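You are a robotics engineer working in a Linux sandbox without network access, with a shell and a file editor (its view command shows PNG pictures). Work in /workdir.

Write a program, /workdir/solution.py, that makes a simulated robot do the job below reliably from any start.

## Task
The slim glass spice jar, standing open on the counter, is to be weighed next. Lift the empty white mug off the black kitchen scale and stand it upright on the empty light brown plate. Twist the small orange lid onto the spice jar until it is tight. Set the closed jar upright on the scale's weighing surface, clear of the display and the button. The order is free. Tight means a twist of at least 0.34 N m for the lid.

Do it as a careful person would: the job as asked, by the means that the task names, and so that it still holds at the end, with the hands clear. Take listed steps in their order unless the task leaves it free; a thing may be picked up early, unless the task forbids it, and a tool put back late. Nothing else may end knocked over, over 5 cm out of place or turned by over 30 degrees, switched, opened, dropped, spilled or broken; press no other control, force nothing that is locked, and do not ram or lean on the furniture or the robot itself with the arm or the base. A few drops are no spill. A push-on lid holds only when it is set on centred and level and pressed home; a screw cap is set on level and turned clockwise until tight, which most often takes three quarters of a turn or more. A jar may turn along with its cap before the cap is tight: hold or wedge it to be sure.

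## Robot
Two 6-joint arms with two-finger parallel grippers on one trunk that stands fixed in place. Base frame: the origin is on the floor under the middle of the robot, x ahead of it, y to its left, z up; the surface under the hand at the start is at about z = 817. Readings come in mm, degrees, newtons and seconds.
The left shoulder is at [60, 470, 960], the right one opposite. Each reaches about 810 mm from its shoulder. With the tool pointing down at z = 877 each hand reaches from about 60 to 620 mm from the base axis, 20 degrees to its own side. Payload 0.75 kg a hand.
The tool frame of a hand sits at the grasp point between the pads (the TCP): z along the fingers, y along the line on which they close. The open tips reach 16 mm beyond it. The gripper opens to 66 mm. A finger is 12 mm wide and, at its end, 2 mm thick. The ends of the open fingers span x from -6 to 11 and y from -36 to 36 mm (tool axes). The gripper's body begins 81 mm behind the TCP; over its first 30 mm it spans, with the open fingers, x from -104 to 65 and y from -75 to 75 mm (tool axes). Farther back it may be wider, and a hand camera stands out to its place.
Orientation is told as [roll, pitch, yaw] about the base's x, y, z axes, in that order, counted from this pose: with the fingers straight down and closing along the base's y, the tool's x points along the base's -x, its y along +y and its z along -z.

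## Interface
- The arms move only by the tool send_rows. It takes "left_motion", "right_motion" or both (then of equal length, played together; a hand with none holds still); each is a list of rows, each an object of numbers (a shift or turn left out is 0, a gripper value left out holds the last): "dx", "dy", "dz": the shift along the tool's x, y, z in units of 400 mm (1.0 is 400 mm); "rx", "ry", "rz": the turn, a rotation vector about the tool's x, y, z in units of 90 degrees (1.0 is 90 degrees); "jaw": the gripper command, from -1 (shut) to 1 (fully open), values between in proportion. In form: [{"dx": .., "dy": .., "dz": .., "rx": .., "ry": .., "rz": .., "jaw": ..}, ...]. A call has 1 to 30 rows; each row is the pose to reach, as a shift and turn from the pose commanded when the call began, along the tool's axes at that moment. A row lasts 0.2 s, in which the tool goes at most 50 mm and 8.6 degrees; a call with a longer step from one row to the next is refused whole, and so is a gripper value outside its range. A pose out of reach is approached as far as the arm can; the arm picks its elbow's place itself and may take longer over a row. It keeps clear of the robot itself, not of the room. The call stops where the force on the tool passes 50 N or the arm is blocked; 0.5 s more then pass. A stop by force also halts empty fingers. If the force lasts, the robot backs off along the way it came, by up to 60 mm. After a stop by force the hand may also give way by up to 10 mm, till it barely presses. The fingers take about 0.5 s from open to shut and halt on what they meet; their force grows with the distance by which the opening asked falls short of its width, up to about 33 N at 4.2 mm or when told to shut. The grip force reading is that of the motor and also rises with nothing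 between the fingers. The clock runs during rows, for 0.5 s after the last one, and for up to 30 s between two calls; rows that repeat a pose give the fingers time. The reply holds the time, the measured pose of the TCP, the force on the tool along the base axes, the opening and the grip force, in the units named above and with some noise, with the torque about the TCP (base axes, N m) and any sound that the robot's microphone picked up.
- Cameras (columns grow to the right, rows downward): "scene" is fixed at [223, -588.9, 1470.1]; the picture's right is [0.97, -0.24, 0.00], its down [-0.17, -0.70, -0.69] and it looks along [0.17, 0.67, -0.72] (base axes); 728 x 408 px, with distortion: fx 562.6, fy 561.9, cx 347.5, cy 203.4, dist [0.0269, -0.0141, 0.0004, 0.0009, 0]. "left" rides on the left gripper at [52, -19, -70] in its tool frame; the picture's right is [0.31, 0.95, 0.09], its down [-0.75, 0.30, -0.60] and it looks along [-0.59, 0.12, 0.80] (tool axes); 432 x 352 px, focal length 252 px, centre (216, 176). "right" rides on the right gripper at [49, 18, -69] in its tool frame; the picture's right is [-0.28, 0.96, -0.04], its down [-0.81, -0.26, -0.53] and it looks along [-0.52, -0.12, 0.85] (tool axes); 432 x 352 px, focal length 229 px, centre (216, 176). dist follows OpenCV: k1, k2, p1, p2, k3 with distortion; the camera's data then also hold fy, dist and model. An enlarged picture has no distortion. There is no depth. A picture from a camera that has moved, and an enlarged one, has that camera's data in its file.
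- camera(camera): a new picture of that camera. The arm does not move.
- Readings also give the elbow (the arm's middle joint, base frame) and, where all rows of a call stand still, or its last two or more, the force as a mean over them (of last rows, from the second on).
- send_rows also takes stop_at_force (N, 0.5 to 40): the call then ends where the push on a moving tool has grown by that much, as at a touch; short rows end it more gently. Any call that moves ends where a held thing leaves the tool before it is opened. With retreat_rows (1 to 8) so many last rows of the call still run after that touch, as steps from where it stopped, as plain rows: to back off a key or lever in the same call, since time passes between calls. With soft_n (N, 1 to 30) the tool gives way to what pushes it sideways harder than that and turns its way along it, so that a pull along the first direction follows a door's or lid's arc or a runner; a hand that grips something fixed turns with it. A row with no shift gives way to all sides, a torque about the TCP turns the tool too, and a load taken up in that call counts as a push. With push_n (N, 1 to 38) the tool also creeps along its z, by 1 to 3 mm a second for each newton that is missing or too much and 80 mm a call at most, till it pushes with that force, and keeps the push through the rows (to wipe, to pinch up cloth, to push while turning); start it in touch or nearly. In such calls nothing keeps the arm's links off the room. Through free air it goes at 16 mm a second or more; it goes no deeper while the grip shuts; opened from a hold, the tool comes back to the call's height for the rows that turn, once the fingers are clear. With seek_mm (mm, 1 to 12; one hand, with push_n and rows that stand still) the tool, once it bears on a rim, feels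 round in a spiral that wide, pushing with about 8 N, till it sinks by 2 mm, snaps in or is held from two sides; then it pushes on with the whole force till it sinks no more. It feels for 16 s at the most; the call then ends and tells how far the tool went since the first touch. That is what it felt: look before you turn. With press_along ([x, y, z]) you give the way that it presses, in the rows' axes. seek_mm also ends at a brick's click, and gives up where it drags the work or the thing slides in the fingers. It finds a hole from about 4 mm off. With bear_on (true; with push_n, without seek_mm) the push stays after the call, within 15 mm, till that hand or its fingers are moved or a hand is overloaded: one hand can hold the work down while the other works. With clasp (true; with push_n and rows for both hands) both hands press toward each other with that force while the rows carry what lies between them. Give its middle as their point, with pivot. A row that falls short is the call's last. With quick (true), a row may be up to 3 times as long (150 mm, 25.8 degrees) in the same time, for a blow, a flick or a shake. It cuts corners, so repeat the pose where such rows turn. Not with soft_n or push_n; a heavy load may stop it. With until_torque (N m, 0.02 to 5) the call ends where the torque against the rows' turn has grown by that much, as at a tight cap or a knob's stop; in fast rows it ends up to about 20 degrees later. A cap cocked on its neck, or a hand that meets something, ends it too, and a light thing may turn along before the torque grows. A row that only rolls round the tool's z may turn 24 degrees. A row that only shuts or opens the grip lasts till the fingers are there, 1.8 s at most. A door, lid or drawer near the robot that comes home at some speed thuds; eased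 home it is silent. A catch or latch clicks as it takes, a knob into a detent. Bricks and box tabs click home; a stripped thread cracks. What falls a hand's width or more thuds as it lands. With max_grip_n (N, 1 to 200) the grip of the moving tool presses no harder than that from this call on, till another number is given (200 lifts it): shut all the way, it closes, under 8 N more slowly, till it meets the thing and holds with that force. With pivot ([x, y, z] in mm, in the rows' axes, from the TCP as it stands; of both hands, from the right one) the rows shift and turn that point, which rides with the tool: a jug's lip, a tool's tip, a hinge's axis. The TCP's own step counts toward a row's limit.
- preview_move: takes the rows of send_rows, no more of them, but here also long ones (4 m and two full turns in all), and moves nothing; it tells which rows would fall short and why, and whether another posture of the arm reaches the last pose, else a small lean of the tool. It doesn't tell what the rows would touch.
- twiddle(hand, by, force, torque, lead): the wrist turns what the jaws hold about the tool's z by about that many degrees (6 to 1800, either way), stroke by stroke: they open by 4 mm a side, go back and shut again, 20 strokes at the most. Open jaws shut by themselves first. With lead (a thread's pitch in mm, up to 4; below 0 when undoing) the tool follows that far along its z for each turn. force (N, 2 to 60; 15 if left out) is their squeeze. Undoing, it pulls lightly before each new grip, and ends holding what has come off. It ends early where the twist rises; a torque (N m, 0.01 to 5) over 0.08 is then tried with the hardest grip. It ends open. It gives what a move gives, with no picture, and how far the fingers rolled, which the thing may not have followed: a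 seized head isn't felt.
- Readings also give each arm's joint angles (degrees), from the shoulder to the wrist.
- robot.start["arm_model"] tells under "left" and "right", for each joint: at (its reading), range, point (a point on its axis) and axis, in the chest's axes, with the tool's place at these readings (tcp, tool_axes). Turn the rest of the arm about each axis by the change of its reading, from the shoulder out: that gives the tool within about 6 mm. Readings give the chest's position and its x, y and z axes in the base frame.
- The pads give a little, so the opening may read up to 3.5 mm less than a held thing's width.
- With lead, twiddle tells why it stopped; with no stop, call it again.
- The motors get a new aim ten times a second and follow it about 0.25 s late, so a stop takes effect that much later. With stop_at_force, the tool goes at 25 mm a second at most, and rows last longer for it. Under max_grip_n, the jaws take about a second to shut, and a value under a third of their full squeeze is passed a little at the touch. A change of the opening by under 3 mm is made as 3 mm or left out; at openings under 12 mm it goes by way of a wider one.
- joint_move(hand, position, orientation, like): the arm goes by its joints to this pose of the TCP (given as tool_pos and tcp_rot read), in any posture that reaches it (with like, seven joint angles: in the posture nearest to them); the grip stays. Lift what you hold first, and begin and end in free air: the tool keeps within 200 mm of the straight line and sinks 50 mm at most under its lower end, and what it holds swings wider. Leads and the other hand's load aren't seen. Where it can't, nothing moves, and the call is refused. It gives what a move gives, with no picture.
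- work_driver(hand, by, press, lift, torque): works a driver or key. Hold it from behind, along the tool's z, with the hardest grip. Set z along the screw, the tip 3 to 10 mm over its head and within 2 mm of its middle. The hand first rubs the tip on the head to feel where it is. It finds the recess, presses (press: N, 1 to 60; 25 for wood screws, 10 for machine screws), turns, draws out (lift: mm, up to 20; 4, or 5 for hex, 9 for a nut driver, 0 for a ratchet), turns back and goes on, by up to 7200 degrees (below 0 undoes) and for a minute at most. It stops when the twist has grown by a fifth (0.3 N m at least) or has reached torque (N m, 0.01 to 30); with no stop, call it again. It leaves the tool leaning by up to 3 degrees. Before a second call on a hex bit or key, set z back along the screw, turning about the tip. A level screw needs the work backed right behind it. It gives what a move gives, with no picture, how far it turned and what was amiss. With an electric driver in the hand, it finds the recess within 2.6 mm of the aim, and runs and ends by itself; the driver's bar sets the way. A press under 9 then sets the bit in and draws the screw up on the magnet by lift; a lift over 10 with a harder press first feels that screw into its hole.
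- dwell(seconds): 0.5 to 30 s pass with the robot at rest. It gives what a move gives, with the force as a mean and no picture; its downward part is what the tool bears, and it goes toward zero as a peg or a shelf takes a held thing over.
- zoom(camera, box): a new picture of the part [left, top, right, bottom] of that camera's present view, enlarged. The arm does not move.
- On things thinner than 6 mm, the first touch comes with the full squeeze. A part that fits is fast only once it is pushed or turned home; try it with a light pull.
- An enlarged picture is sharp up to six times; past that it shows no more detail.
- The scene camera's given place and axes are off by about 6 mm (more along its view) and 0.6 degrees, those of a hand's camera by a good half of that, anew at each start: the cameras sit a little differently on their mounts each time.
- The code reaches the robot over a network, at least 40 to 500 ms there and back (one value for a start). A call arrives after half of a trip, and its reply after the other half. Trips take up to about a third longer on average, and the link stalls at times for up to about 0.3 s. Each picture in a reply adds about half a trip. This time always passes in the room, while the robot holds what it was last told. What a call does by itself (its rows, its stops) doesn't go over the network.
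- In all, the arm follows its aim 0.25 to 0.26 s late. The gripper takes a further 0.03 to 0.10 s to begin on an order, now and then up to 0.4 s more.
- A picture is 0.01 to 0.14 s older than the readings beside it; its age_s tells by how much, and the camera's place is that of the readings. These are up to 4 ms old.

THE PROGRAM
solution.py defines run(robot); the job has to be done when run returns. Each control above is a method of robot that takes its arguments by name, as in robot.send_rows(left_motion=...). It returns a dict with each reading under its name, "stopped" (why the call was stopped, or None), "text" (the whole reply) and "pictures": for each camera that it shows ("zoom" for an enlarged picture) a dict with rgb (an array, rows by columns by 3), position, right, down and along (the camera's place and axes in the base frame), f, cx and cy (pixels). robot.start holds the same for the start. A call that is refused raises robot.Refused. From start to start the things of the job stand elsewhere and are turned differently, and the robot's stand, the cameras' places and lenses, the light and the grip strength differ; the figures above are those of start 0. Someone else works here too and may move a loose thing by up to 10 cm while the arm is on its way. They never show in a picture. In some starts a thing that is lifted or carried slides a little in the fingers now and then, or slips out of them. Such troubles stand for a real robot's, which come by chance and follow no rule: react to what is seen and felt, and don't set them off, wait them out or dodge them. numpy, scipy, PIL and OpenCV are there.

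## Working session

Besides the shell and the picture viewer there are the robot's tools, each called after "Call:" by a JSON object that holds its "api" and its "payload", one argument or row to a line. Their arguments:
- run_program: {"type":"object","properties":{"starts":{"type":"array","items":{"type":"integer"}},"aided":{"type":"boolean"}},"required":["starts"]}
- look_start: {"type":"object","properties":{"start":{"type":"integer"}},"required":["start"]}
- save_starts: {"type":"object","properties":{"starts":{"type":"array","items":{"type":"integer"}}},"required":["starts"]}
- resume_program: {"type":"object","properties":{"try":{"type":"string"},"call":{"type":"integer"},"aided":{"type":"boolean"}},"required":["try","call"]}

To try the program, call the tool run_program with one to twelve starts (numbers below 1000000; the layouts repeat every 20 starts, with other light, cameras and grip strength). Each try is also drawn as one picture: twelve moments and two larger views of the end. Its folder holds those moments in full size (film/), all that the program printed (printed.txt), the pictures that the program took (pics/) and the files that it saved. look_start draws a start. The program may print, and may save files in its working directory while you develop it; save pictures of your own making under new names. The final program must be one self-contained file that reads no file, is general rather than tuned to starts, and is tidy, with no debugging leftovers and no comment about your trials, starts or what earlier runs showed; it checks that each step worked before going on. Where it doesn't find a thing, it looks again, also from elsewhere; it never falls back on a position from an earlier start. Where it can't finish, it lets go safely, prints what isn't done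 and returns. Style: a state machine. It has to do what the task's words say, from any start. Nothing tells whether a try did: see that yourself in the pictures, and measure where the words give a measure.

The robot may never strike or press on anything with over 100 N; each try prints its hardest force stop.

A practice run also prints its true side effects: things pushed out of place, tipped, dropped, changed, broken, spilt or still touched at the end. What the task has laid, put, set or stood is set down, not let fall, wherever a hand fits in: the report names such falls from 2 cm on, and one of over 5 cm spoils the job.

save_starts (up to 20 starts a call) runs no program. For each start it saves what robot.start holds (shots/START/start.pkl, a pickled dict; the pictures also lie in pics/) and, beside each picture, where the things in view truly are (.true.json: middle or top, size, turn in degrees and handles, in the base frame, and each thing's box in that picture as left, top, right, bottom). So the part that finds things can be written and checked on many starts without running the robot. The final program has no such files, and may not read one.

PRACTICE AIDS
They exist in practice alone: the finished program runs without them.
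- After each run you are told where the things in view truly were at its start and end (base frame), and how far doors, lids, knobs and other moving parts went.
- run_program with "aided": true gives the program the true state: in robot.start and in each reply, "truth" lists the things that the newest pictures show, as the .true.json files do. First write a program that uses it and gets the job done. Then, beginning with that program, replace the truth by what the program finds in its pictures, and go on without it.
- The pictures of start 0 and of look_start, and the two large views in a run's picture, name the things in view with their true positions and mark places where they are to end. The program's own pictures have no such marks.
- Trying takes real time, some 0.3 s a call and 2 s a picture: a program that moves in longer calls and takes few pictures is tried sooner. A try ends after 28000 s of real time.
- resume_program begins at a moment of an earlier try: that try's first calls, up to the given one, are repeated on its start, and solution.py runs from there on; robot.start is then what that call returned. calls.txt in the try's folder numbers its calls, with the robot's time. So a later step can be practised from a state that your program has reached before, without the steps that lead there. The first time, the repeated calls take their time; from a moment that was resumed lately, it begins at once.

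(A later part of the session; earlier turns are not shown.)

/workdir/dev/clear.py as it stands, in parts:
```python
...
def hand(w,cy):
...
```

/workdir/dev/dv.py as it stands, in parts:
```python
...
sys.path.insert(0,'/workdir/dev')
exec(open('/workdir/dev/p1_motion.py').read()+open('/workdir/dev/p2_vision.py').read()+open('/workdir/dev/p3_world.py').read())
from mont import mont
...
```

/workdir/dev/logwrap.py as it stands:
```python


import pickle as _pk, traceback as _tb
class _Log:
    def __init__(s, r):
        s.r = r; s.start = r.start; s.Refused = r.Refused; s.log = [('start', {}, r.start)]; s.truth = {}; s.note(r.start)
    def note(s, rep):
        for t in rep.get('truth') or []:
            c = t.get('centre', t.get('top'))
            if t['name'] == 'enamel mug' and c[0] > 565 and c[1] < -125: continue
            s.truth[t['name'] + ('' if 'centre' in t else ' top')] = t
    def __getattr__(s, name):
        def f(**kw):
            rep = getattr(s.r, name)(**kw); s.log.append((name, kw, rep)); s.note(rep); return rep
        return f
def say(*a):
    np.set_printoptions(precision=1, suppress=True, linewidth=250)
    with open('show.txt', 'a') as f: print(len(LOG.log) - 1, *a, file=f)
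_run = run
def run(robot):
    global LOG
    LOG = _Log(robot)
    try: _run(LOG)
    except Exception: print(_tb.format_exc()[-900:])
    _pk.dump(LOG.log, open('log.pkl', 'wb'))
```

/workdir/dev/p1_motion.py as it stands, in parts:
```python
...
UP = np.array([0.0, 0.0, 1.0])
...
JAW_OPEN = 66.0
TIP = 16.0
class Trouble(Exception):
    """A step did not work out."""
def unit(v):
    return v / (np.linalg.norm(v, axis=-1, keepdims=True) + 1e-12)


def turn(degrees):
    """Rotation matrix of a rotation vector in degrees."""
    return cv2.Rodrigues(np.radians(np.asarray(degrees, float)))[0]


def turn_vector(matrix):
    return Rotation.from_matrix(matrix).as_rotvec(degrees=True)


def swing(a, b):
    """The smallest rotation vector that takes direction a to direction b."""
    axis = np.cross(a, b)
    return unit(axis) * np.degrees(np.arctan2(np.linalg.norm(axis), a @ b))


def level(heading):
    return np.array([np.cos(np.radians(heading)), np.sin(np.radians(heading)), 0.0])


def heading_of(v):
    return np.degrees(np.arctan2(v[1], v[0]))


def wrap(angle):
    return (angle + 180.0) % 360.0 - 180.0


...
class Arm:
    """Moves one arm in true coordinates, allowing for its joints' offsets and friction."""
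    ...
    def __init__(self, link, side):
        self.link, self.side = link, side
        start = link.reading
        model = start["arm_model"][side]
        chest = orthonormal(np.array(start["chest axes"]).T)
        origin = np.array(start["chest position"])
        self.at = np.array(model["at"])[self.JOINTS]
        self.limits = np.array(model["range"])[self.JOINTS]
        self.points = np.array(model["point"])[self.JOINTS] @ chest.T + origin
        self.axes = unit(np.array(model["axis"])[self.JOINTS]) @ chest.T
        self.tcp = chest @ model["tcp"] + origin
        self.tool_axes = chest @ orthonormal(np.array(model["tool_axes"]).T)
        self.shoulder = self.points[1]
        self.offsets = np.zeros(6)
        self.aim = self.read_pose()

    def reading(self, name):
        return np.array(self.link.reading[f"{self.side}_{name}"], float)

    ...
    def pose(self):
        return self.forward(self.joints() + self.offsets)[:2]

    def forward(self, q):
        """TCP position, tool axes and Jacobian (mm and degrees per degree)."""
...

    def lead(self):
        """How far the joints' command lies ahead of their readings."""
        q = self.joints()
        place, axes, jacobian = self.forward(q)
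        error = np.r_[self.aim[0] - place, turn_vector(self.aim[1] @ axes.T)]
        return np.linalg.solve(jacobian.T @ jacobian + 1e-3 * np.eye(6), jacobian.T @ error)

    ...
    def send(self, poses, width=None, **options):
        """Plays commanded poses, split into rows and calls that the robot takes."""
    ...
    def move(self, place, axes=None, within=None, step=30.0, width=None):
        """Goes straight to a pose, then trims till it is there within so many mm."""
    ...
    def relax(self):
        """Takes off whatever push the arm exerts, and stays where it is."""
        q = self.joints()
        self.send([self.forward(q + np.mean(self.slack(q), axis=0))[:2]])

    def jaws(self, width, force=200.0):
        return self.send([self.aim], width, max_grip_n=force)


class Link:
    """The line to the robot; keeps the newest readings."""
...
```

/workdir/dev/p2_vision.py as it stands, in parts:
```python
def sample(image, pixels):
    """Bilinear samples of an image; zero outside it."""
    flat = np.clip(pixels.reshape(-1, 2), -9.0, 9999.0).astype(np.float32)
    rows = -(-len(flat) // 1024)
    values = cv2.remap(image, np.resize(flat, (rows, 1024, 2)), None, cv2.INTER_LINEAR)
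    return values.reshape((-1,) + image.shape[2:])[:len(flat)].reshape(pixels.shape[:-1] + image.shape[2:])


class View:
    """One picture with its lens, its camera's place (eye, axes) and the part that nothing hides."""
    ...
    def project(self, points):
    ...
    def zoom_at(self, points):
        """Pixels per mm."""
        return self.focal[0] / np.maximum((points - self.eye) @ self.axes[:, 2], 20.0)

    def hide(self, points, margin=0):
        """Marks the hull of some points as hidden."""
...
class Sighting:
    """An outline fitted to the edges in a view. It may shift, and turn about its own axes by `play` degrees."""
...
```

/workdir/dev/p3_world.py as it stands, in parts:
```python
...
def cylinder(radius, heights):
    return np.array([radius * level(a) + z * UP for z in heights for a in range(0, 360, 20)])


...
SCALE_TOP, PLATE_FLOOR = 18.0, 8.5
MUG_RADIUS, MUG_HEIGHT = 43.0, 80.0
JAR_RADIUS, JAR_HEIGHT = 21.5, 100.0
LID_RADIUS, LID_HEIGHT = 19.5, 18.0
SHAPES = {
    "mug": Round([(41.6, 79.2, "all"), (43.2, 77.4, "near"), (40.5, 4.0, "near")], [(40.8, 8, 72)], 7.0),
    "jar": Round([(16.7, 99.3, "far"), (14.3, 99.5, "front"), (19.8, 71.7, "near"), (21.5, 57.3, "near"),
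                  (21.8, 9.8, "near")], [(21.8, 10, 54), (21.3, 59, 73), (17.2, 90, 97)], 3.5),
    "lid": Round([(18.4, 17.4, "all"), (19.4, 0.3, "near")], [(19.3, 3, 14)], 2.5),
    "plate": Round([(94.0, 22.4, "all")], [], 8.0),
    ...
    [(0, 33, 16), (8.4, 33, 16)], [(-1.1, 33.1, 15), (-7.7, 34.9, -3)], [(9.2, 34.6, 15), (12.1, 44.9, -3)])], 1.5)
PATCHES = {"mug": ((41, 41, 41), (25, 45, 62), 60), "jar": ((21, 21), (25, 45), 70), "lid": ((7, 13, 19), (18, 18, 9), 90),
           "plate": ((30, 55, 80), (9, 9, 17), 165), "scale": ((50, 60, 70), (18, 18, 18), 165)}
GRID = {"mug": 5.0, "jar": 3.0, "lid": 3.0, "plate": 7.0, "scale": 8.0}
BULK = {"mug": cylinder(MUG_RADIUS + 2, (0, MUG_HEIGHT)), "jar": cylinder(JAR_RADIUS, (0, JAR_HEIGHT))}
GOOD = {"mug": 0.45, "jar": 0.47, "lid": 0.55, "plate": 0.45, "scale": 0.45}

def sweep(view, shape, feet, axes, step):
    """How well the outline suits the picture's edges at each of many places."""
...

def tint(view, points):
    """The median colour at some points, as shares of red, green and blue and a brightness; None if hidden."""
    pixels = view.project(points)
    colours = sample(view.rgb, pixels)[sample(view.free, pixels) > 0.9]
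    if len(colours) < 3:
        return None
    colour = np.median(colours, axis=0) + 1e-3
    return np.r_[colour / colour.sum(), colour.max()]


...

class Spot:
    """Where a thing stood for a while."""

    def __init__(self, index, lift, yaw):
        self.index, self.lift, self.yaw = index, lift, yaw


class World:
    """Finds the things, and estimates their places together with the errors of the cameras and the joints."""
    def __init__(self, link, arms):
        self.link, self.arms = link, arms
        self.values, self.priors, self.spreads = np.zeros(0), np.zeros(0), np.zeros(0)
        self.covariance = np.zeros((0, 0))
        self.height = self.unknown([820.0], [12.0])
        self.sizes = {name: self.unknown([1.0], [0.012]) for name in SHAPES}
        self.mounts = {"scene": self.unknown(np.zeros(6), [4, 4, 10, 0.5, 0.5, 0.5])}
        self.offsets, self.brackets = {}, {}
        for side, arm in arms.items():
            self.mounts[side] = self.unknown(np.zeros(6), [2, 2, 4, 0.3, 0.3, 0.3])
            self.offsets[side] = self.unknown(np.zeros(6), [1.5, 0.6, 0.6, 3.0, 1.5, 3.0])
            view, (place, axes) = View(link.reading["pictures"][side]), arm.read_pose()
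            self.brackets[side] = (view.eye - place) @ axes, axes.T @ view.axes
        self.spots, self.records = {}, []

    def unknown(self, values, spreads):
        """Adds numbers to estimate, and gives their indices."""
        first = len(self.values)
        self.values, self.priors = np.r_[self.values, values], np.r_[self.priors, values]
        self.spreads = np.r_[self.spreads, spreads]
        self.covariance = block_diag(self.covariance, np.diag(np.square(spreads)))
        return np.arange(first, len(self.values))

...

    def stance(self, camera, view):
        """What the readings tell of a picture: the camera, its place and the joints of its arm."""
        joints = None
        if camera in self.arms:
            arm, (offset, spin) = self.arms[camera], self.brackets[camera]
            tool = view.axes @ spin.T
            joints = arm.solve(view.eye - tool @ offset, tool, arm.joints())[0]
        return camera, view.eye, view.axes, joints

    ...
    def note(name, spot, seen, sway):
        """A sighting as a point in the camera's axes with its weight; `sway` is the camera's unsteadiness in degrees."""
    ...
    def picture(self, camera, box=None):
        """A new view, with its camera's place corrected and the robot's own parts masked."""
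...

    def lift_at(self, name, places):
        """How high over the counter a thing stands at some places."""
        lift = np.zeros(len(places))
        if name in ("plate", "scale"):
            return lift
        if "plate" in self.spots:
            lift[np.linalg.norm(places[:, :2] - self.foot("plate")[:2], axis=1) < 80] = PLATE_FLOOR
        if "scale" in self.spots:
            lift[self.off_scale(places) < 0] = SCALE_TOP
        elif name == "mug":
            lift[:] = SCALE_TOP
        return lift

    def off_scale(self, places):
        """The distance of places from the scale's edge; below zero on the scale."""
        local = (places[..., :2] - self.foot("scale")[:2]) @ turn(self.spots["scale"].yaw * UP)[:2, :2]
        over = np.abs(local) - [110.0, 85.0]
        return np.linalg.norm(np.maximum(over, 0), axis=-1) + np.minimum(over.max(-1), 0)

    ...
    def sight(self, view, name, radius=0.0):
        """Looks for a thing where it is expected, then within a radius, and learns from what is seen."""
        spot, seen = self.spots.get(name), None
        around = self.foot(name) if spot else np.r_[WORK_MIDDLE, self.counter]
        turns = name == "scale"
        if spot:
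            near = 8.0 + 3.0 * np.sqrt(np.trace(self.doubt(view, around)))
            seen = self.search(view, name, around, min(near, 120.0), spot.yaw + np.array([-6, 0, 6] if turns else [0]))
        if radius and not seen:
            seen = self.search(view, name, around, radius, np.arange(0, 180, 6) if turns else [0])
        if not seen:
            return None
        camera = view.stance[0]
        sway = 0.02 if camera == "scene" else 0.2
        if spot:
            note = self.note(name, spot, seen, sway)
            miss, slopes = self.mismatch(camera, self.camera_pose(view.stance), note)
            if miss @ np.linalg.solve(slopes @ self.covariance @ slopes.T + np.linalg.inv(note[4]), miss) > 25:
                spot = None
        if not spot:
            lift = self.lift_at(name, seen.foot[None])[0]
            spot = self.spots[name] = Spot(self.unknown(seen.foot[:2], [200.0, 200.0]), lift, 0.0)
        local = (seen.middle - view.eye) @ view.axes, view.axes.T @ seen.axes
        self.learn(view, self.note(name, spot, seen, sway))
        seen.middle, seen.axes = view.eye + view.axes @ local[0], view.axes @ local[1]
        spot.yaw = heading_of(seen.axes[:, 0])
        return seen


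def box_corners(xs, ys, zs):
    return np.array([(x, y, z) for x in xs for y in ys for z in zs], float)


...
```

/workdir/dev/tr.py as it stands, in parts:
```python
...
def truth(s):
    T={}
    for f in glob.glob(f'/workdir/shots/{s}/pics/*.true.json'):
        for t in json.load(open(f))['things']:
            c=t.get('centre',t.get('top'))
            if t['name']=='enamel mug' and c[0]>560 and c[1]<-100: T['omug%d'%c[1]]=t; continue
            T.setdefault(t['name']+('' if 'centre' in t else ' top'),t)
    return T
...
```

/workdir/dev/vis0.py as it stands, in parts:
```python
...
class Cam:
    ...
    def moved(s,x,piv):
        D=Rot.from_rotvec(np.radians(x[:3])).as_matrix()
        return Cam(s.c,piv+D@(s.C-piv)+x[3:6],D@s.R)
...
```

View /workdir/tmp/v.png

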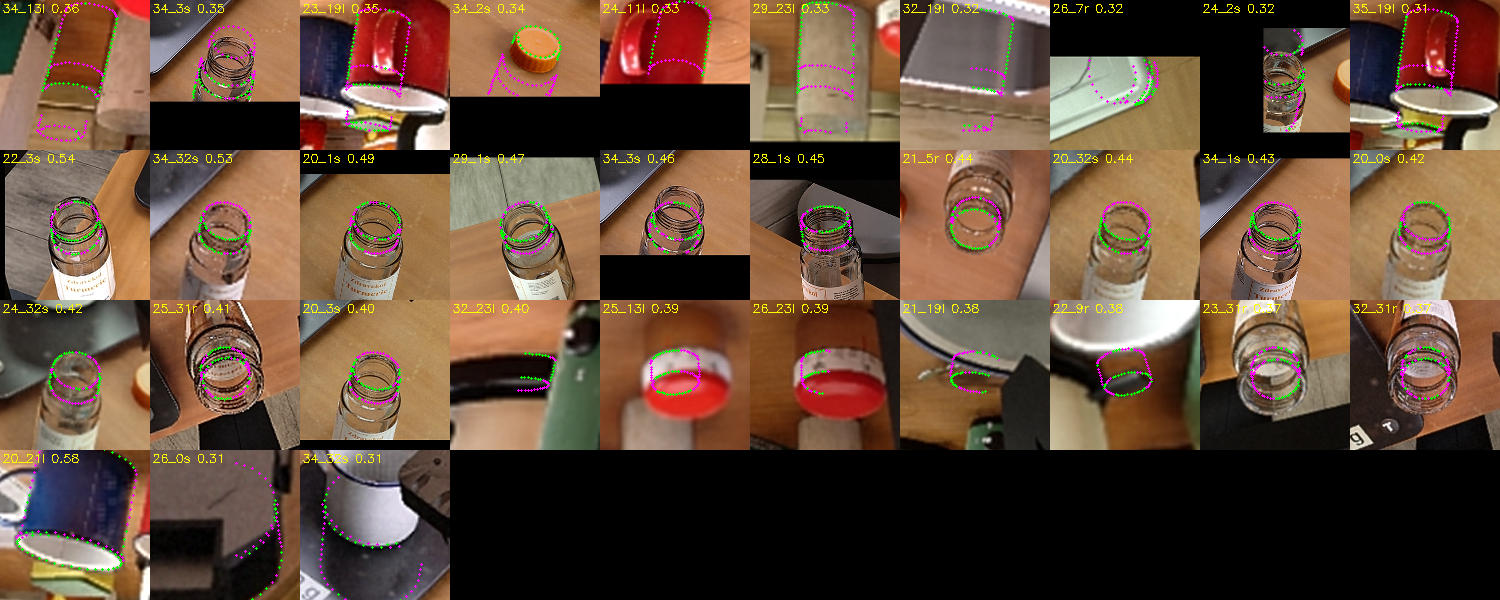

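```bash
cd /workdir/dev && python3 - <<'E'
p='p3_world.py'; s=open(p).read()
a=s.index('def tint('); b=s.index('class Spot')
s=s[:a]+'''def warmth(seen, rings, middle, spread):
    """Red minus blue as a share of the brightness, on arcs (radius, height) of a fitted thing; 0 degrees faces the camera."""
    view = seen.view
    facing = heading_of((view.eye - seen.foot) @ seen.axes) + middle
    patch = np.array([r * level(facing + a) + z * UP for r, z in rings for a in np.linspace(-spread, spread, 12)])
    pixels = view.project(seen.foot + patch @ seen.axes.T)
    colours = sample(view.rgb, pixels)[sample(view.free, pixels) > 0.9]
    return (colours[:, 0] - colours[:, 2]) / (colours.sum(1) + 0.02)


def colour_suits(name, seen):
    """Tells the white mug from coloured ones, and the orange lid from the jar's neck."""
    if name == "mug":
        outside, inside = warmth(seen, ((41, 25), (41, 45), (41, 62)), 0, 60), warmth(seen, ((39, 60), (39, 70)), 180, 70)
        return not len(outside) or not len(inside) or abs(np.median(outside) - np.median(inside)) < 0.13
    if name == "lid":
        tones = warmth(seen, ((7, 18), (14, 18), (19, 12), (19, 6)), 0, 80)
        return len(tones) > 0 and np.percentile(tones, 80) > 0.25
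    return True


'''+s[b:]
a=s.index('PATCHES ='); b=s.index('GRID ='); s=s[:a]+s[b:]
s=s.replace('''{"mug": 0.45, "jar": 0.47, "lid": 0.55, "plate": 0.45, "scale": 0.45}''','''{"mug": 0.48, "jar": 0.41, "lid": 0.55, "plate": 0.45, "scale": 0.47}''')
s=s.replace("        self.spots, self.records = {}, []\n","        self.spots, self.records = {}, []\n        self.away = set()\n")
s=s.replace('''    def lift_at(''','''    def look(self, camera, wanted=(), box=None):
        """Takes a picture and gives the sightings in it; wanted things are also searched for farther off."""
        view, sightings = self.picture(camera, box), {}
        for name in ("mug", "plate", "scale", "lid", "jar"):
            if name not in self.away:
                radius = 0.0 if name not in wanted else 130.0 if name in self.spots else 450.0
                seen = self.sight(view, name, radius)
                if seen:
                    sightings[name] = seen
                if seen and name == "mug":
                    view.hide(seen.foot + cylinder(MUG_RADIUS + 2, (0, MUG_HEIGHT)))
        return sightings

    def look_closely(self, around, radius, wanted=()):
        """Looks at a place through the scene camera, enlarged."""
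        box = self.scene_box(around, radius)
        return self.look("scene", wanted, box) if box else {}

    def scene_box(self, around, radius):
        pixel, half = self.scene.project(around), radius * self.scene.zoom_at(around)
        size = np.array(self.scene.free.shape[::-1])
        low, high = np.clip(pixel - half, 0, size), np.clip(pixel + half, 0, size)
        return np.r_[low, high].astype(int).tolist() if np.all(high - low > 0.7 * half) else None

    def sight_held(self, view, name, foot, axes, leeway=12.0, play=8.0):
        """A sighting of a thing that hangs about at a given pose, or None."""
        shape, step = SHAPES[name], GRID[name]
        ticks = np.arange(-int(leeway / step), int(leeway / step) + 1) * step
        feet = foot + np.stack(np.meshgrid(ticks, ticks, ticks), -1).reshape(-1, 3)
        starts = [foot, *feet[np.argsort(-sweep(view, shape, feet, axes, step))[:4]]]
        found = [Sighting(view, shape, f, axes, (play, play, 0), 30.0, 1.2 * step) for f in starts]
        self.last = found
        seen = max((s for s in found if s.shown > 0.25 and colour_suits(name, s)), key=lambda s: s.merit, default=None)
        return seen if seen and seen.quality > GOOD[name] - 0.05 else None

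    def lift_at(''')
s=s.replace('''        self.offsets, self.brackets = {}, {}
''','''        self.offsets, self.brackets = {}, {}
        self.scene = View(link.reading["pictures"]["scene"])
''')
a=s.index('BULK ='); b=s.index('GOOD ='); s=s[:a]+s[b:]
open(p,'w').write(s)
E
cat > p4_job.py <<'E'


def filled(xs, ys, zs):
    """Points that fill a box."""
    return box_corners(*(np.linspace(a, b, int(abs(b - a) / 12) + 2) for a, b in (xs, ys, zs)))


HAND = np.vstack([filled((-22, 22), (-75, 75), (-72, -95)), filled((-40, 30), (-30, 30), (-85, -220)),
                  filled((-113, -64), (-22, 22), (-92, -133)), filled((43, 57), (-26, 26), (-67, -90)),
                  filled((57, 65), (-26, 26), (-78, -82))]
                 + [filled((-1 - 0.37 * d, 9 + 0.27 * d), (side * 29, side * (30 + min(0.57 * d, 26))), (TIP - d, TIP - d))
                    for d in range(0, 80, 10) for side in (1, -1)])
BULK = {"mug": (MUG_RADIUS + 30, MUG_HEIGHT), "jar": (JAR_RADIUS, JAR_HEIGHT), "lid": (LID_RADIUS, LID_HEIGHT),
        "plate": (94.0, 24.0)}
LOOKOUTS = {"right": ((450, -200, 130), (370, -100, 60), (380, -220, 15)),
            "left": ((320, 30, -70), (380, 280, -10), (380, 120, -50))}
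REST = {"left": (260, 330, -30), "right": (260, -340, 30)}
TRAVEL_HEIGHT = 150.0
JAR_DIP, JAR_GRIP_HEIGHT, JAR_DEPTH = 19.0, 52.0, 8.0
LID_GRIP_HEIGHT, PAD_MIDDLE = 21.0, 2.5
LID_ON_THREAD = 89.0
STROKE = 60.0
TIGHT, TIGHTEN_TO = 0.34, 0.48


class Job:
    """The job as a state machine: each state is a method that returns the next one."""

    def __init__(self, robot):
        self.link = Link(robot)
        self.left, self.right = Arm(self.link, "left"), Arm(self.link, "right")
        self.world = World(self.link, {"left": self.left, "right": self.right})
        self.held = {}
        self.tight = False

    def run(self):
        state = self.survey
        while state:
            state = state()

    def height(self, place, over_counter):
        return np.r_[place[:2], self.world.counter + over_counter]

    def travel(self, arm, place, axes, within=None):
        """Goes to a pose, over the top of the things unless it is close by."""
        here, now = arm.pose()
        if np.linalg.norm((place - here)[:2]) > 25 or np.linalg.norm(turn_vector(now.T @ axes)) > 15:
            top = self.world.counter + TRAVEL_HEIGHT
            if here[2] < top - 10:
                arm.move(arm.nearest(self.height(here, TRAVEL_HEIGHT), now), now)
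            if place[2] < top - 10:
                arm.move(arm.nearest(self.height(place, TRAVEL_HEIGHT), axes), axes, step=40)
        arm.move(arm.nearest(place, axes), axes, within)

    def hover(self, arm, x, y, heading):
        self.travel(arm, self.height((x, y), 220), attitude(heading))

    def rest(self, arm):
        self.hover(arm, *REST[arm.side])

    def clearance(self, place, axes, ignore=()):
        """The least distance between the hand at a pose and the known things."""
        world, points = self.world, place + HAND @ axes.T
        gaps = [(world.off_scale(points), points[:, 2] - world.counter - SCALE_TOP)]
        for name, (radius, height) in BULK.items():
            if name in world.spots and name not in ignore and name not in world.away:
                local = points - world.foot(name)
                gaps.append((np.linalg.norm(local[:, :2], axis=1) - radius, local[:, 2] - height))
        return min(np.hypot(np.maximum(out, 0), np.maximum(up, 0)).min() for out, up in gaps)

    def find(self, name):
        """Searches for a thing with the scene camera, then with the hands' cameras."""
        world = self.world
        if name in world.spots and name in world.look_closely(world.foot(name) + 40 * UP, 150, [name]):
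            return
        world.spots.pop(name, None)
        if name in world.look("scene", [name]):
            return
        for arm in (self.right, self.left):
            for lookout in LOOKOUTS[arm.side]:
                self.hover(arm, *lookout)
                if name in world.look(arm.side, [name]):
                    break
            self.rest(arm)
            if name in world.spots:
                return
        raise Trouble(f"the {name} is nowhere to be seen")

    def approach(self, arm, name, stations):
        """Goes through the poses that `stations` gives for a thing, and starts over if it is seen to have moved."""
        for _ in range(5):
            foot = self.world.foot(name)
            for count, (place, axes) in enumerate(stations(foot)):
                arm.move(place, axes, 3.0) if count else self.travel(arm, place, axes)
                if name not in self.world.look(arm.side, [name]):
                    self.find(name)
                if np.linalg.norm(self.world.foot(name) - foot) > 8:
                    break
            else:
                return self.world.foot(name), axes
        raise Trouble(f"the {name} does not stay in one place")

    def lower(self, arm, place, axes, leeway=8.0, step=3.0):
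        """Sinks in small steps till the hand is borne, about at a given pose; tells whether it is."""
        arm.move(place + leeway * UP, axes, 2.0, step=12)
        stalls = 0
        for _ in range(int(2 * leeway / step) + 8):
            before = arm.pose()[0][2]
            if before < place[2] - leeway:
                break
            arm.move(np.r_[place[:2], before - step], axes)
            stalls = stalls + 1 if before - arm.pose()[0][2] < 0.3 * step else 0
            trace('lower', arm, place)
            if stalls == 2:
                return True
        return False

    def take(self, arm, name):
        """Notes that a thing is in a hand from now on, posed as it last stood."""
        place, axes = arm.pose()
        self.held[name] = (self.world.foot(name) - place) @ axes, axes.T
        self.world.away.add(name)

    def held_pose(self, arm, name):
        place, axes = arm.pose()
        return place + axes @ self.held[name][0], axes @ self.held[name][1]

    def see_held(self, arm, name):
        """Looks how a thing sits in the hand; tells whether it is there."""
        view = self.world.picture(arm.side)
        seen = self.world.sight_held(view, name, *self.held_pose(arm, name))
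        if seen:
            place, axes, _ = view.carrier
            self.held[name] = (seen.foot - place) @ axes, axes.T @ seen.axes
        return bool(seen)

    def pose_for(self, name, foot, axes):
        """The hand's pose, near the given axes, that has the held thing upright with its foot at a place."""
        offset, spin = self.held[name]
        axes = turn(swing(axes @ spin[:, 2], UP)) @ axes
        return foot - axes @ offset, axes

    def release(self, arm, name, width):
        """Lets go of a thing that stands, and notes where."""
        foot = self.held_pose(arm, name)[0]
        arm.relax()
        arm.jaws(width)
        del self.held[name]
        self.world.expect(name, foot)

    def survey(self):
        world = self.world
        world.look("scene", SHAPES)
        for y in (-170, 20, 230):
            world.look_closely(self.height((440, y), 40), 140, set(SHAPES) - set(world.spots))
        for arm in (self.right, self.left):
            if arm is self.right:
                self.rest(self.left)
            for lookout in LOOKOUTS[arm.side]:
                self.hover(arm, *lookout)
                world.look(arm.side, set(SHAPES) - set(world.spots))
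            if arm is self.right:
                self.rest(arm)
        for name in SHAPES:
            if name not in world.spots:
                self.find(name)
        return self.take_mug

    def mug_grip(self, foot):
        """The pose that pinches the mug's wall, with the fingers as steep as the reach allows."""
        arm = self.left
        heading = heading_of(foot - arm.shoulder)
        for dip in range(80, 35, -5):
            axes = attitude(heading, dip)
            place = foot + 40.5 * level(heading - 90) + (MUG_HEIGHT - 12) * UP - axes @ [PAD_MIDDLE, 0, 4]
            if arm.reaches(place + 60 * UP - 20 * axes[:, 2], axes) and arm.reaches(place + 35 * UP, axes):
                return place, axes
        raise Trouble("the mug is out of reach")

    def take_mug(self):
        arm = self.left

        def stations(foot):
            place, axes = self.mug_grip(foot)
            return [(place - 85 * axes[:, 2] - 40 * level(heading_of(axes[:, 2])) + 30 * axes[:, 1], axes),
                    (place - 50 * axes[:, 2], axes)]

        place, axes = self.mug_grip(self.approach(arm, "mug", stations)[0])
        arm.jaws(30)
        arm.move(place, axes, 2.0, step=12)
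        arm.jaws(0)
        self.take(arm, "mug")
        return self.place_mug

    def place_mug(self):
        arm, world = self.left, self.world
        place, axes = arm.pose()
        arm.move(place + 18 * UP, axes, 3.0, step=8)
        if not self.see_held(arm, "mug"):
            raise Trouble("the mug is not in the hand")
        for _ in range(3):
            plate = world.foot("plate")
            arm.move(*self.pose_for("mug", plate + 38 * UP, axes), step=20)
            if "plate" not in world.look(arm.side, ["plate"]):
                world.look_closely(plate, 200, ["plate"])
            if np.linalg.norm(world.foot("plate") - plate) < 8:
                break
        if not self.see_held(arm, "mug"):
            raise Trouble("the mug has left the hand")
        place, axes = self.pose_for("mug", world.foot("plate") + PLATE_FLOOR * UP, axes)
        self.lower(arm, place, axes)
        self.release(arm, "mug", 26)
        arm.move(place + 5 * UP - 60 * axes[:, 2], axes, step=12)
        arm.jaws(JAW_OPEN)
        self.travel(arm, world.foot("plate") + 200 * UP - 50 * level(-30), attitude(-30))
        world.look(arm.side, ["mug"])
        self.rest(arm)
        return self.take_lid

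    def lid_grip(self, foot):
        """The pose that takes the lid from above, turned to keep clear of the other things."""
        arm = self.right
        poses = [(foot + LID_GRIP_HEIGHT * UP + PAD_MIDDLE * level(h), attitude(h)) for h in range(-60, 200, 10)]
        poses = [pose for pose in poses if arm.reaches(pose[0] + 25 * UP, pose[1])]
        if not poses:
            raise Trouble("the lid is out of reach")
        return max(poses, key=lambda p: min(self.clearance(*p, ["lid"]), 18) - abs(wrap(heading_of(-p[1][:, 0]) - 160)) / 50)

    def take_lid(self):
        arm = self.right

        def stations(foot):
            place, axes = self.lid_grip(foot)
            return [(place + 125 * UP, axes), (place + 25 * UP, axes)]

        foot, axes = self.approach(arm, "lid", stations)
        place = foot + LID_GRIP_HEIGHT * UP - PAD_MIDDLE * axes[:, 0]
        arm.move(place, axes, 1.2, step=8, width=56)
        arm.jaws(0, 25)
        if abs(arm.width - 2 * LID_RADIUS) > 4:
            raise Trouble("the fingers missed the lid")
        self.take(arm, "lid")
        arm.move(place + 15 * UP, axes, step=8)
        self.see_held(arm, "lid")
        arm.move(arm.nearest(self.height(place, TRAVEL_HEIGHT), axes), axes, step=20)
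        return self.hold_jar

    def jar_grip(self, foot):
        """The pose that holds the jar from the side, from the direction with the most room."""
        arm = self.left
        poses = [(foot + JAR_GRIP_HEIGHT * UP - JAR_DEPTH * axes[:, 2] - PAD_MIDDLE * axes[:, 0], axes)
                 for axes in (attitude(h, JAR_DIP) for h in range(-70, 16, 5))]
        poses = [pose for pose in poses if arm.reaches(pose[0] + 30 * UP, pose[1])]
        if not poses:
            raise Trouble("the jar is out of reach")
        return max(poses, key=lambda p: min(self.clearance(*p, ["jar"]), 20) - abs(heading_of(p[1][:, 2]) + 35) / 5)

    def hold_jar(self):
        arm, world = self.left, self.world

        def stations(foot):
            place, axes = self.jar_grip(foot)
            return [(place - 110 * axes[:, 2] + 10 * UP, axes), (place - 45 * axes[:, 2], axes)]

        foot, axes = self.approach(arm, "jar", stations)
        arm.move(foot + JAR_GRIP_HEIGHT * UP - axes @ [PAD_MIDDLE, 0, JAR_DEPTH], axes, 1.2, step=10)
        arm.jaws(0)
        if abs(arm.width - 2 * JAR_RADIUS) > 4.5:
            raise Trouble("the fingers missed the jar")
        world.expect("jar", foot, 2.0)
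        world.look(arm.side)
        return self.seat_lid

    def stroke_start(self):
        """The right hand's axes at the start of a stroke, where it keeps clear of the left hand."""
        heading = heading_of(self.left.pose()[1][:, 2]) + 180 + STROKE / 2
        return attitude(min(heading, heading_of(self.world.foot("jar") - self.right.shoulder) + 160))

    def seat_lid(self):
        arm, world = self.right, self.world
        axes = self.stroke_start()
        place, axes = self.pose_for("lid", world.foot("jar") + 125 * UP, axes)
        arm.move(place - 22 * axes[:, 0], axes, step=20)
        self.see_held(arm, "lid")
        world.look(arm.side)
        place, axes = self.pose_for("lid", world.foot("jar") + LID_ON_THREAD * UP, axes)
        arm.move(place + 17 * UP, axes, 0.8)
        trace('hover', self)
        self.lower(arm, place, axes, 16)
        trace('seated', self)
        if arm.pose()[0][2] > place[2] + 4:
            raise Trouble("the lid does not go down on the neck")
        return self.tighten

    def twist(self, degrees):
        """Turns the lid clockwise, and gives the torque against that."""
        arm = self.right
        place, axes = arm.aim
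        middle = place + axes @ self.held["lid"][0]
        spin = turn(-degrees * UP)
        arm.send([(middle + spin @ (place - middle), spin @ axes)] * 3)
        return arm.reading("torque")[2]

    def tighten(self):
        arm, torques = self.right, []
        start = self.stroke_start()
        for stroke in range(12):
            turned = 0.0
            while turned < STROKE:
                free = np.median(torques[:12]) if len(torques) > 4 else 0.05
                step = 3.0 if torques and torques[-1] - free > 0.12 else 7.5
                torques.append(self.twist(step))
                turned += step
                if torques[-1] - free > TIGHTEN_TO:
                    trace('tight', self, torques)
                    self.tight = True
                    return self.place_jar
            trace('stroke', self, torques[-8:])
            arm.relax()
            if not stroke:
                foot = self.held_pose(arm, "lid")[0]
            foot[2] = self.world.counter + max(LID_ON_THREAD - 0.5 * stroke, LID_ON_THREAD - 2.5)
            arm.jaws(50)
            arm.move(foot + LID_GRIP_HEIGHT * UP - PAD_MIDDLE * start[:, 0], start, 1.2)
            arm.jaws(0)
            self.held["lid"] = np.array([PAD_MIDDLE, 0, LID_GRIP_HEIGHT]), start.T
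        raise Trouble("the lid does not get tight")

    def place_jar(self):
        arm, world = self.left, self.world
        self.right.relax()
        arm.relax()
        self.right.jaws(54)
        del self.held["lid"]
        self.right.move(self.right.pose()[0] + 50 * UP, step=12)
        self.right.jaws(JAW_OPEN)
        self.rest(self.right)
        self.take(arm, "jar")
        place, axes = arm.pose()
        arm.move(place + 32 * UP, axes, 3.0, step=10)
        pan = world.foot("scale") + 18 * level(world.spots["scale"].yaw) + SCALE_TOP * UP
        place, axes = self.pose_for("jar", pan, axes)
        arm.move(place + 14 * UP, axes, step=20)
        self.lower(arm, place, axes)
        trace('down', self)
        self.release(arm, "jar", JAW_OPEN)
        arm.move(place - 70 * axes[:, 2] + 5 * UP, axes, step=12)
        self.rest(arm)
        world.look("scene")
        trace('end', self)


def run(robot):
    Job(robot).run()
E
python3 - <<'E'
p='p3_world.py'; s=open(p).read()
s=s.replace('''    def stance(''','''    def expect(self, name, foot, spread=200.0):
        """Begins a new spot for a thing."""
        self.away.discard(name)
        self.spots[name] = Spot(self.unknown(foot[:2], [spread, spread]), self.lift_at(name, foot[None])[0], 0.0)
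        return self.spots[name]

    def stance(''')
s=s.replace('''            lift = self.lift_at(name, seen.foot[None])[0]
            spot = self.spots[name] = Spot(self.unknown(seen.foot[:2], [200.0, 200.0]), lift, 0.0)
''','''            spot = self.expect(name, seen.foot)
''')
open(p,'w').write(s)
p='p1_motion.py'; s=open(p).read()
s=s.replace('''    def lead(self):''','''    def reaches(self, place, axes):
        """Whether the arm can take a pose with its elbow still well bent and its wrist off its stops."""
        wrist = place - self.hand_length * axes[:, 2]
        if np.linalg.norm(wrist - self.shoulder) > self.span:
            return False
        toward = heading_of(wrist - self.shoulder)
        return abs(wrap(heading_of(axes[:, 1]) - 90 - toward)) < 163

    def nearest(self, place, axes):
        """The place itself, or the next one at its height toward the shoulder that is within reach."""
        wrist = place - self.hand_length * axes[:, 2] - self.shoulder
        excess = np.linalg.norm(wrist[:2]) - np.sqrt(self.span ** 2 - wrist[2] ** 2)
        return place - max(excess, 0.0) * unit(wrist * [1, 1, 0])

    def lead(self):''')
s=s.replace('''        self.offsets = np.zeros(6)
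''','''        self.hand_length = np.linalg.norm(self.tcp - self.points[4])
        self.span = 0.98 * sum(np.linalg.norm(self.points[2] - self.points[j]) for j in (1, 4))
        self.offsets = np.zeros(6)
''')
open(p,'w').write(s)
E
cat > tracer.py <<'E'


def _truth(fresh=True):
    if fresh: LOG.r.camera and LOG.note(LOG.r.camera(camera='scene'))
    o = {}
    for n, k in (('plate','plate'),('scale','kitchen scale'),('mug','enamel mug'),('jar','spice jar'),('lid','lid')):
        if k in LOG.truth:
            t = LOG.truth[k]; o[n] = (np.r_[t['centre'][:2], t['foot_top_z'][0]]-(16*level(t['yaw']) if n == 'mug' else 0), t['tilt'], t['yaw'])
    return o
_low = []
def trace(tag, *a):
    if tag == 'lower':
        _low.append('%.1f/%.0f' % (a[0].pose()[0][2]-a[1][2], a[0].reading('ft_force')[2])); return
    j = a[0]; o = [tag, 'w %.1f %.1f' % (j.left.width, j.right.width), 'Rz %.1f' % (j.right.pose()[0][2]-j.world.counter)]
    if len(a) > 1: o.append(' '.join('%.0f' % (100*t) for t in a[1][-14:]))
    if LOG.truth:
        LOG.camera(camera='left'); T = _truth(False)
        o += ['lid-jar', T['lid'][0]-T['jar'][0], 'tilt', T['lid'][1], T['jar'][1], 'rel %d' % ((T['jar'][2]-T['lid'][2]) % 360), 'jyaw %d' % T['jar'][2]]
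    say(*o)
def _wrap(cls, name, after):
    f = getattr(cls, name)
    def g(self, *a, **k):
        r = f(self, *a, **k); after(self, r, *a, **k); return r
    g.__name__ = name; setattr(cls, name, g)
def _pic(view, S, tag):
    im = (view.rgb[:, :, ::-1]*255*(.7+.3*view.free[..., None])).astype(np.uint8).copy()
    for s in S:
        for p, h, w in zip(s.pixels, s.hits, s.weights):
            if w > 0: cv2.circle(im, tuple(p.round().astype(int).tolist()), 1, (0, 255, 0) if h > .5 else (255, 0, 255), -1)
    cv2.imwrite('v%03d%s.jpg' % (len(LOG.log)-1, tag), im)
def _picture(w, r, *a, **k): w._view = r
def _look(w, r, camera, wanted=(), box=None):
    _pic(w._view, r.values(), camera[0])
    say('  look', camera, *['%s%.0f' % (n, 100*s.merit) for n, s in r.items()], *['NO-'+n for n in wanted if n not in r])
def _held(w, r, view, name, foot, axes, *a, **k):
    b = r or max(w.last, key=lambda s: s.merit); _pic(view, [b], 'h')
    say('  held', name, bool(r), 'q%.2f sh%.2f' % (b.quality, b.shown), b.foot-foot, 'lean', swing(UP, b.axes[:, 2])[:2])
def _lower(j, r, *a, **k): say('  lower', r, *_low); _low.clear()
def _jaws(a, r, width, *x, **k):
    if width == 0: say('  grip', a.side, a.width, a.reading('grasp_force'))
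_wrap(World, 'picture', _picture); _wrap(World, 'look', _look); _wrap(World, 'sight_held', _held); _wrap(Job, 'lower', _lower); _wrap(Arm, 'jaws', _jaws)
def _state(name):
    def after(j, r):
        T = _truth(False) if LOG.truth else {}
        say('==', name, 't%.0f' % j.link.reading['t'], *[n[0]+str(j.world.foot(n)-T[n][0]) for n in ('mug', 'jar', 'lid') if n in T and n in j.world.spots and n not in j.world.away])
    return after
for _n in ('survey', 'take_mug', 'place_mug', 'take_lid', 'hold_jar', 'seat_lid', 'tighten', 'place_jar'): _wrap(Job, _n, _state(_n))
E
cat > build.sh <<'E'
#!/bin/sh
cd /workdir; cat dev/p1_motion.py dev/p2_vision.py dev/p3_world.py dev/p4_job.py dev/tracer.py dev/logwrap.py > solution.py; python3 -m py_compile solution.py
E
chmod +x build.sh; ./build.sh; python3 -c "
from dv import *
class Lk: reading=start(0)
a=Arm(Lk,'right'); print(a.span/.98,a.hand_length)
for e in(140,150,160,170,178):
    p,M,_=a.forward([0,0,e,0,0,0]); print(e,np.linalg.norm(p-a.hand_length*M[:,2]-a.shoulder))
"
```

```text
605.8758927534952 199.8105352577788
140 261.933554905538
150 213.33571775610733
160 163.1243927177297
170 111.69534020021315
178 69.97323981113351
```

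Call:
{"api": "run_program", "payload": {
  "starts": [20,23,35],
  "aided": true
}}

```text
start 20: the program ran to its end; ended at 300 s after 193 calls; force stops 0; side effects: none; picture: runs/014_start20/film.png
truly, at the start (base frame, mm): enamel mug middle [462.0, 23.0, 875.0], turned 89.0 degrees; plate top [423.0, 279.0, 825.0], turned -76.0 degrees; spice jar middle [377.0, -167.0, 867.0], turned -56.0 degrees; kitchen scale tare button middle [357.0, -46.0, 836.0], slid to -0.0 (shut 0.0, open 2.0); kitchen scale middle [444.0, 8.0, 826.0], turned -91.0 degrees; plate middle [423.0, 279.0, 828.0], turned -76.0 degrees; lid middle [497.0, -238.0, 826.0], turned 61.0 degrees
truly, at the end (base frame, mm): enamel mug middle [428.0, 294.0, 865.0], turned 87.0 degrees; plate top [424.0, 276.0, 825.0], turned -76.0 degrees; spice jar middle [464.0, 10.0, 885.0], turned -55.0 degrees; kitchen scale pan top [462.0, 8.0, 835.0], turned -91.0 degrees; plate middle [424.0, 276.0, 828.0], turned -76.0 degrees; kitchen scale tare button middle [357.0, -46.0, 836.0], slid to -0.0 (shut 0.0, open 2.0); lid middle [464.0, 10.0, 929.0], turned 148.0 degrees; measuring jug middle [610.0, 481.0, 889.0], turned -34.0 degrees; kitchen scale middle [444.0, 8.0, 826.0], turned -91.0 degrees; enamel mug middle [641.0, -378.0, 857.0], turned -140.0 degrees; enamel mug middle [636.0, -253.0, 857.0], turned 150.0 degrees
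truly, parts that move: kitchen scale tare button slides from 0 (shut) to 2 (open) mm: -0 at the start, -0 to -0 on the way, -0 at the end; toaster browning dial turns from 0 (shut) to 250 (open) degrees: 100 at the start, 100 to 100 on the way, 100 at the end; toaster cancel button slides from 0 (shut) to 2 (open) mm: -0 at the start, -0 to -0 on the way, -0 at the end; toaster lever slides from 0 (shut) to 76 (open) mm: -0 at the start, -0 to -0 on the way, -0 at the end; utensil drawer slides from 0 (shut) to 380 (open) mm: 0 at the start, 0 to 0 on the way, 0 at the end; kettle switch turns from 0 (shut) to 14 (open) degrees: 0 at the start, 0 to 0 on the way, 0 at the end; right hob knob turns from 0 (shut) to 175 (open) degrees: 0 at the start, 0 to 0 on the way, 0 at the end; timer dial turns from 0 (shut) to 355 (open) degrees: 0 at the start, 0 to 0 on the way, 0 at the end

start 23: the program ran to its end; ended at 63 s after 32 calls; force stops 0; side effects: spare mug is still touched; picture: runs/014_start23/film.png
truly, at the start (base frame, mm): enamel mug middle [442.0, -50.0, 885.0], turned 75.0 degrees; plate top [533.0, 205.0, 836.0], turned -117.0 degrees; spice jar middle [330.0, -174.0, 877.0], turned -164.0 degrees; kitchen scale tare button middle [323.0, -91.0, 846.0], slid to -0.0 (shut 0.0, open 2.0); kitchen scale middle [421.0, -60.0, 836.0], turned -105.0 degrees; lid middle [433.0, -245.0, 836.0], turned 125.0 degrees; plate middle [533.0, 205.0, 839.0], turned -117.0 degrees; enamel mug middle [601.0, -295.0, 867.0], turned 146.0 degrees; enamel mug middle [597.0, -420.0, 867.0], turned -144.0 degrees
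truly, at the end (base frame, mm): enamel mug middle [526.0, 219.0, 910.0], turned 79.0 degrees; spice jar middle [330.0, -174.0, 877.0], turned -164.0 degrees; kitchen scale pan top [438.0, -65.0, 845.0], turned -105.0 degrees; plate middle [533.0, 205.0, 839.0], turned -117.0 degrees; kitchen scale middle [421.0, -60.0, 836.0], turned -105.0 degrees; timer dial middle [758.0, 221.0, 875.0], turned to 0.0 degrees (shut 0.0, open 355.0); lid middle [433.0, -245.0, 836.0], turned 125.0 degrees; kitchen timer middle [758.0, 221.0, 844.0], turned -57.0 degrees; kitchen scale tare button middle [323.0, -91.0, 846.0], slid to -0.0 (shut 0.0, open 2.0); dish brush middle [306.0, -671.0, 847.0], turned 75.0 degrees; toaster cancel button middle [704.0, -112.0, 865.0], slid to -0.0 (shut 0.0, open 2.0); teaspoon middle [587.0, -174.0, 834.0], turned 45.0 degrees; enamel mug middle [601.0, -295.0, 867.0], turned 146.0 degrees; enamel mug middle [597.0, -420.0, 867.0], turned -144.0 degrees; toaster browning dial middle [696.0, -172.0, 865.0], turned to 100.0 degrees (shut 0.0, open 250.0)
truly, parts that move: kitchen scale tare button slides from 0 (shut) to 2 (open) mm: -0 at the start, -0 to -0 on the way, -0 at the end; toaster browning dial turns from 0 (shut) to 250 (open) degrees: 100 at the start, 100 to 100 on the way, 100 at the end; toaster lever slides from 0 (shut) to 76 (open) mm: -0 at the start, -0 to -0 on the way, -0 at the end; kettle switch turns from 0 (shut) to 14 (open) degrees: 0 at the start, 0 to 0 on the way, 0 at the end; utensil drawer slides from 0 (shut) to 380 (open) mm: 0 at the start, 0 to 0 on the way, 0 at the end; kettle lid turns from 0 (shut) to 82 (open) degrees: -0 at the start, -0 to -0 on the way, -0 at the end; toaster cancel button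 slides from 0 (shut) to 2 (open) mm: -0 at the start, -0 to -0 on the way, -0 at the end; timer dial turns from 0 (shut) to 355 (open) degrees: 0 at the start, 0 to 0 on the way, 0 at the end
Traceback (most recent call last):
  File "solution.py", line 1214, in run
    try: _run(LOG)
         ~~~~^^^^^
  File "solution.py", line 1144, in run
    Job(robot).run()
    ~~~~~~~~~~~~~~^^
  File "solution.py", line 829, in run
    state = state()
  File "solution.py", line 1167, in g
    r = f(self, *a, **k); after(self, r, *a, **k); return r
  File "solution.py", line 999, in place_mug
    raise Trouble("the mug has left the hand")
<run_path>.Trouble: the mug has left the hand

start 35: the program ran to its end; ended at 58 s after 29 calls; force stops 0; side effects: spare mug is still touched; picture: runs/014_start35/film.png
truly, at the start (base frame, mm): enamel mug middle [478.0, -5.0, 887.0], turned 90.0 degrees; plate top [527.0, 235.0, 838.0], turned 13.0 degrees; spice jar middle [349.0, -147.0, 879.0], turned 119.0 degrees; kitchen scale pan top [478.0, -20.0, 847.0], turned -90.0 degrees; lid middle [445.0, -191.0, 838.0], turned 83.0 degrees; kitchen scale tare button middle [374.0, -74.0, 848.0], slid to -0.0 (shut 0.0, open 2.0); kitchen scale middle [460.0, -20.0, 838.0], turned -90.0 degrees; enamel mug middle [639.0, -252.0, 869.0], turned 146.0 degrees; plate middle [527.0, 235.0, 841.0], turned 13.0 degrees; enamel mug middle [634.0, -377.0, 869.0], turned -144.0 degrees
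truly, at the end (base frame, mm): enamel mug middle [474.0, -5.0, 903.0], turned 93.0 degrees; plate top [527.0, 235.0, 838.0], turned 13.0 degrees; spice jar middle [349.0, -147.0, 879.0], turned 119.0 degrees; kitchen scale pan top [478.0, -20.0, 847.0], turned -90.0 degrees; kitchen scale middle [460.0, -20.0, 838.0], turned -90.0 degrees; kitchen scale tare button middle [374.0, -74.0, 848.0], slid to -0.0 (shut 0.0, open 2.0); lid middle [445.0, -191.0, 838.0], turned 83.0 degrees; teaspoon middle [651.0, -70.0, 836.0], turned 76.0 degrees; enamel mug middle [639.0, -252.0, 869.0], turned 146.0 degrees; toaster cancel button middle [743.0, -69.0, 867.0], slid to -0.0 (shut 0.0, open 2.0); toaster browning dial middle [734.0, -128.0, 867.0], turned to 100.0 degrees (shut 0.0, open 250.0); plate middle [527.0, 235.0, 841.0], turned 13.0 degrees; utensil drawer middle [548.0, -176.0, 645.0], slid to 0.0 (shut 0.0, open 380.0); enamel mug middle [634.0, -377.0, 869.0], turned -144.0 degrees; dish brush middle [349.0, -691.0, 849.0], turned 85.0 degrees; toaster lever middle [846.0, -107.0, 956.0], slid to -0.0 (shut 0.0, open 76.0)
truly, parts that move: kitchen scale tare button slides from 0 (shut) to 2 (open) mm: -0 at the start, -0 to -0 on the way, -0 at the end; toaster browning dial turns from 0 (shut) to 250 (open) degrees: 100 at the start, 100 to 100 on the way, 100 at the end; toaster cancel button slides from 0 (shut) to 2 (open) mm: -0 at the start, -0 to -0 on the way, -0 at the end; utensil drawer slides from 0 (shut) to 380 (open) mm: 0 at the start, 0 to 0 on the way, 0 at the end; toaster lever slides from 0 (shut) to 76 (open) mm: -0 at the start, -0 to -0 on the way, -0 at the end; kettle switch turns from 0 (shut) to 14 (open) degrees: 0 at the start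, 0 to 0 on the way, 0 at the end; timer dial turns from 0 (shut) to 355 (open) degrees: 0 at the start, 0 to 0 on the way, 0 at the end
Traceback (most recent call last):
  File "solution.py", line 1214, in run
    try: _run(LOG)
         ~~~~^^^^^
  File "solution.py", line 1144, in run
    Job(robot).run()
    ~~~~~~~~~~~~~~^^
  File "solution.py", line 829, in run
    state = state()
  File "solution.py", line 1167, in g
    r = f(self, *a, **k); after(self, r, *a, **k); return r
  File "solution.py", line 990, in place_mug
    raise Trouble("the mug is not in the hand")
<run_path>.Trouble: the mug is not in the hand
```

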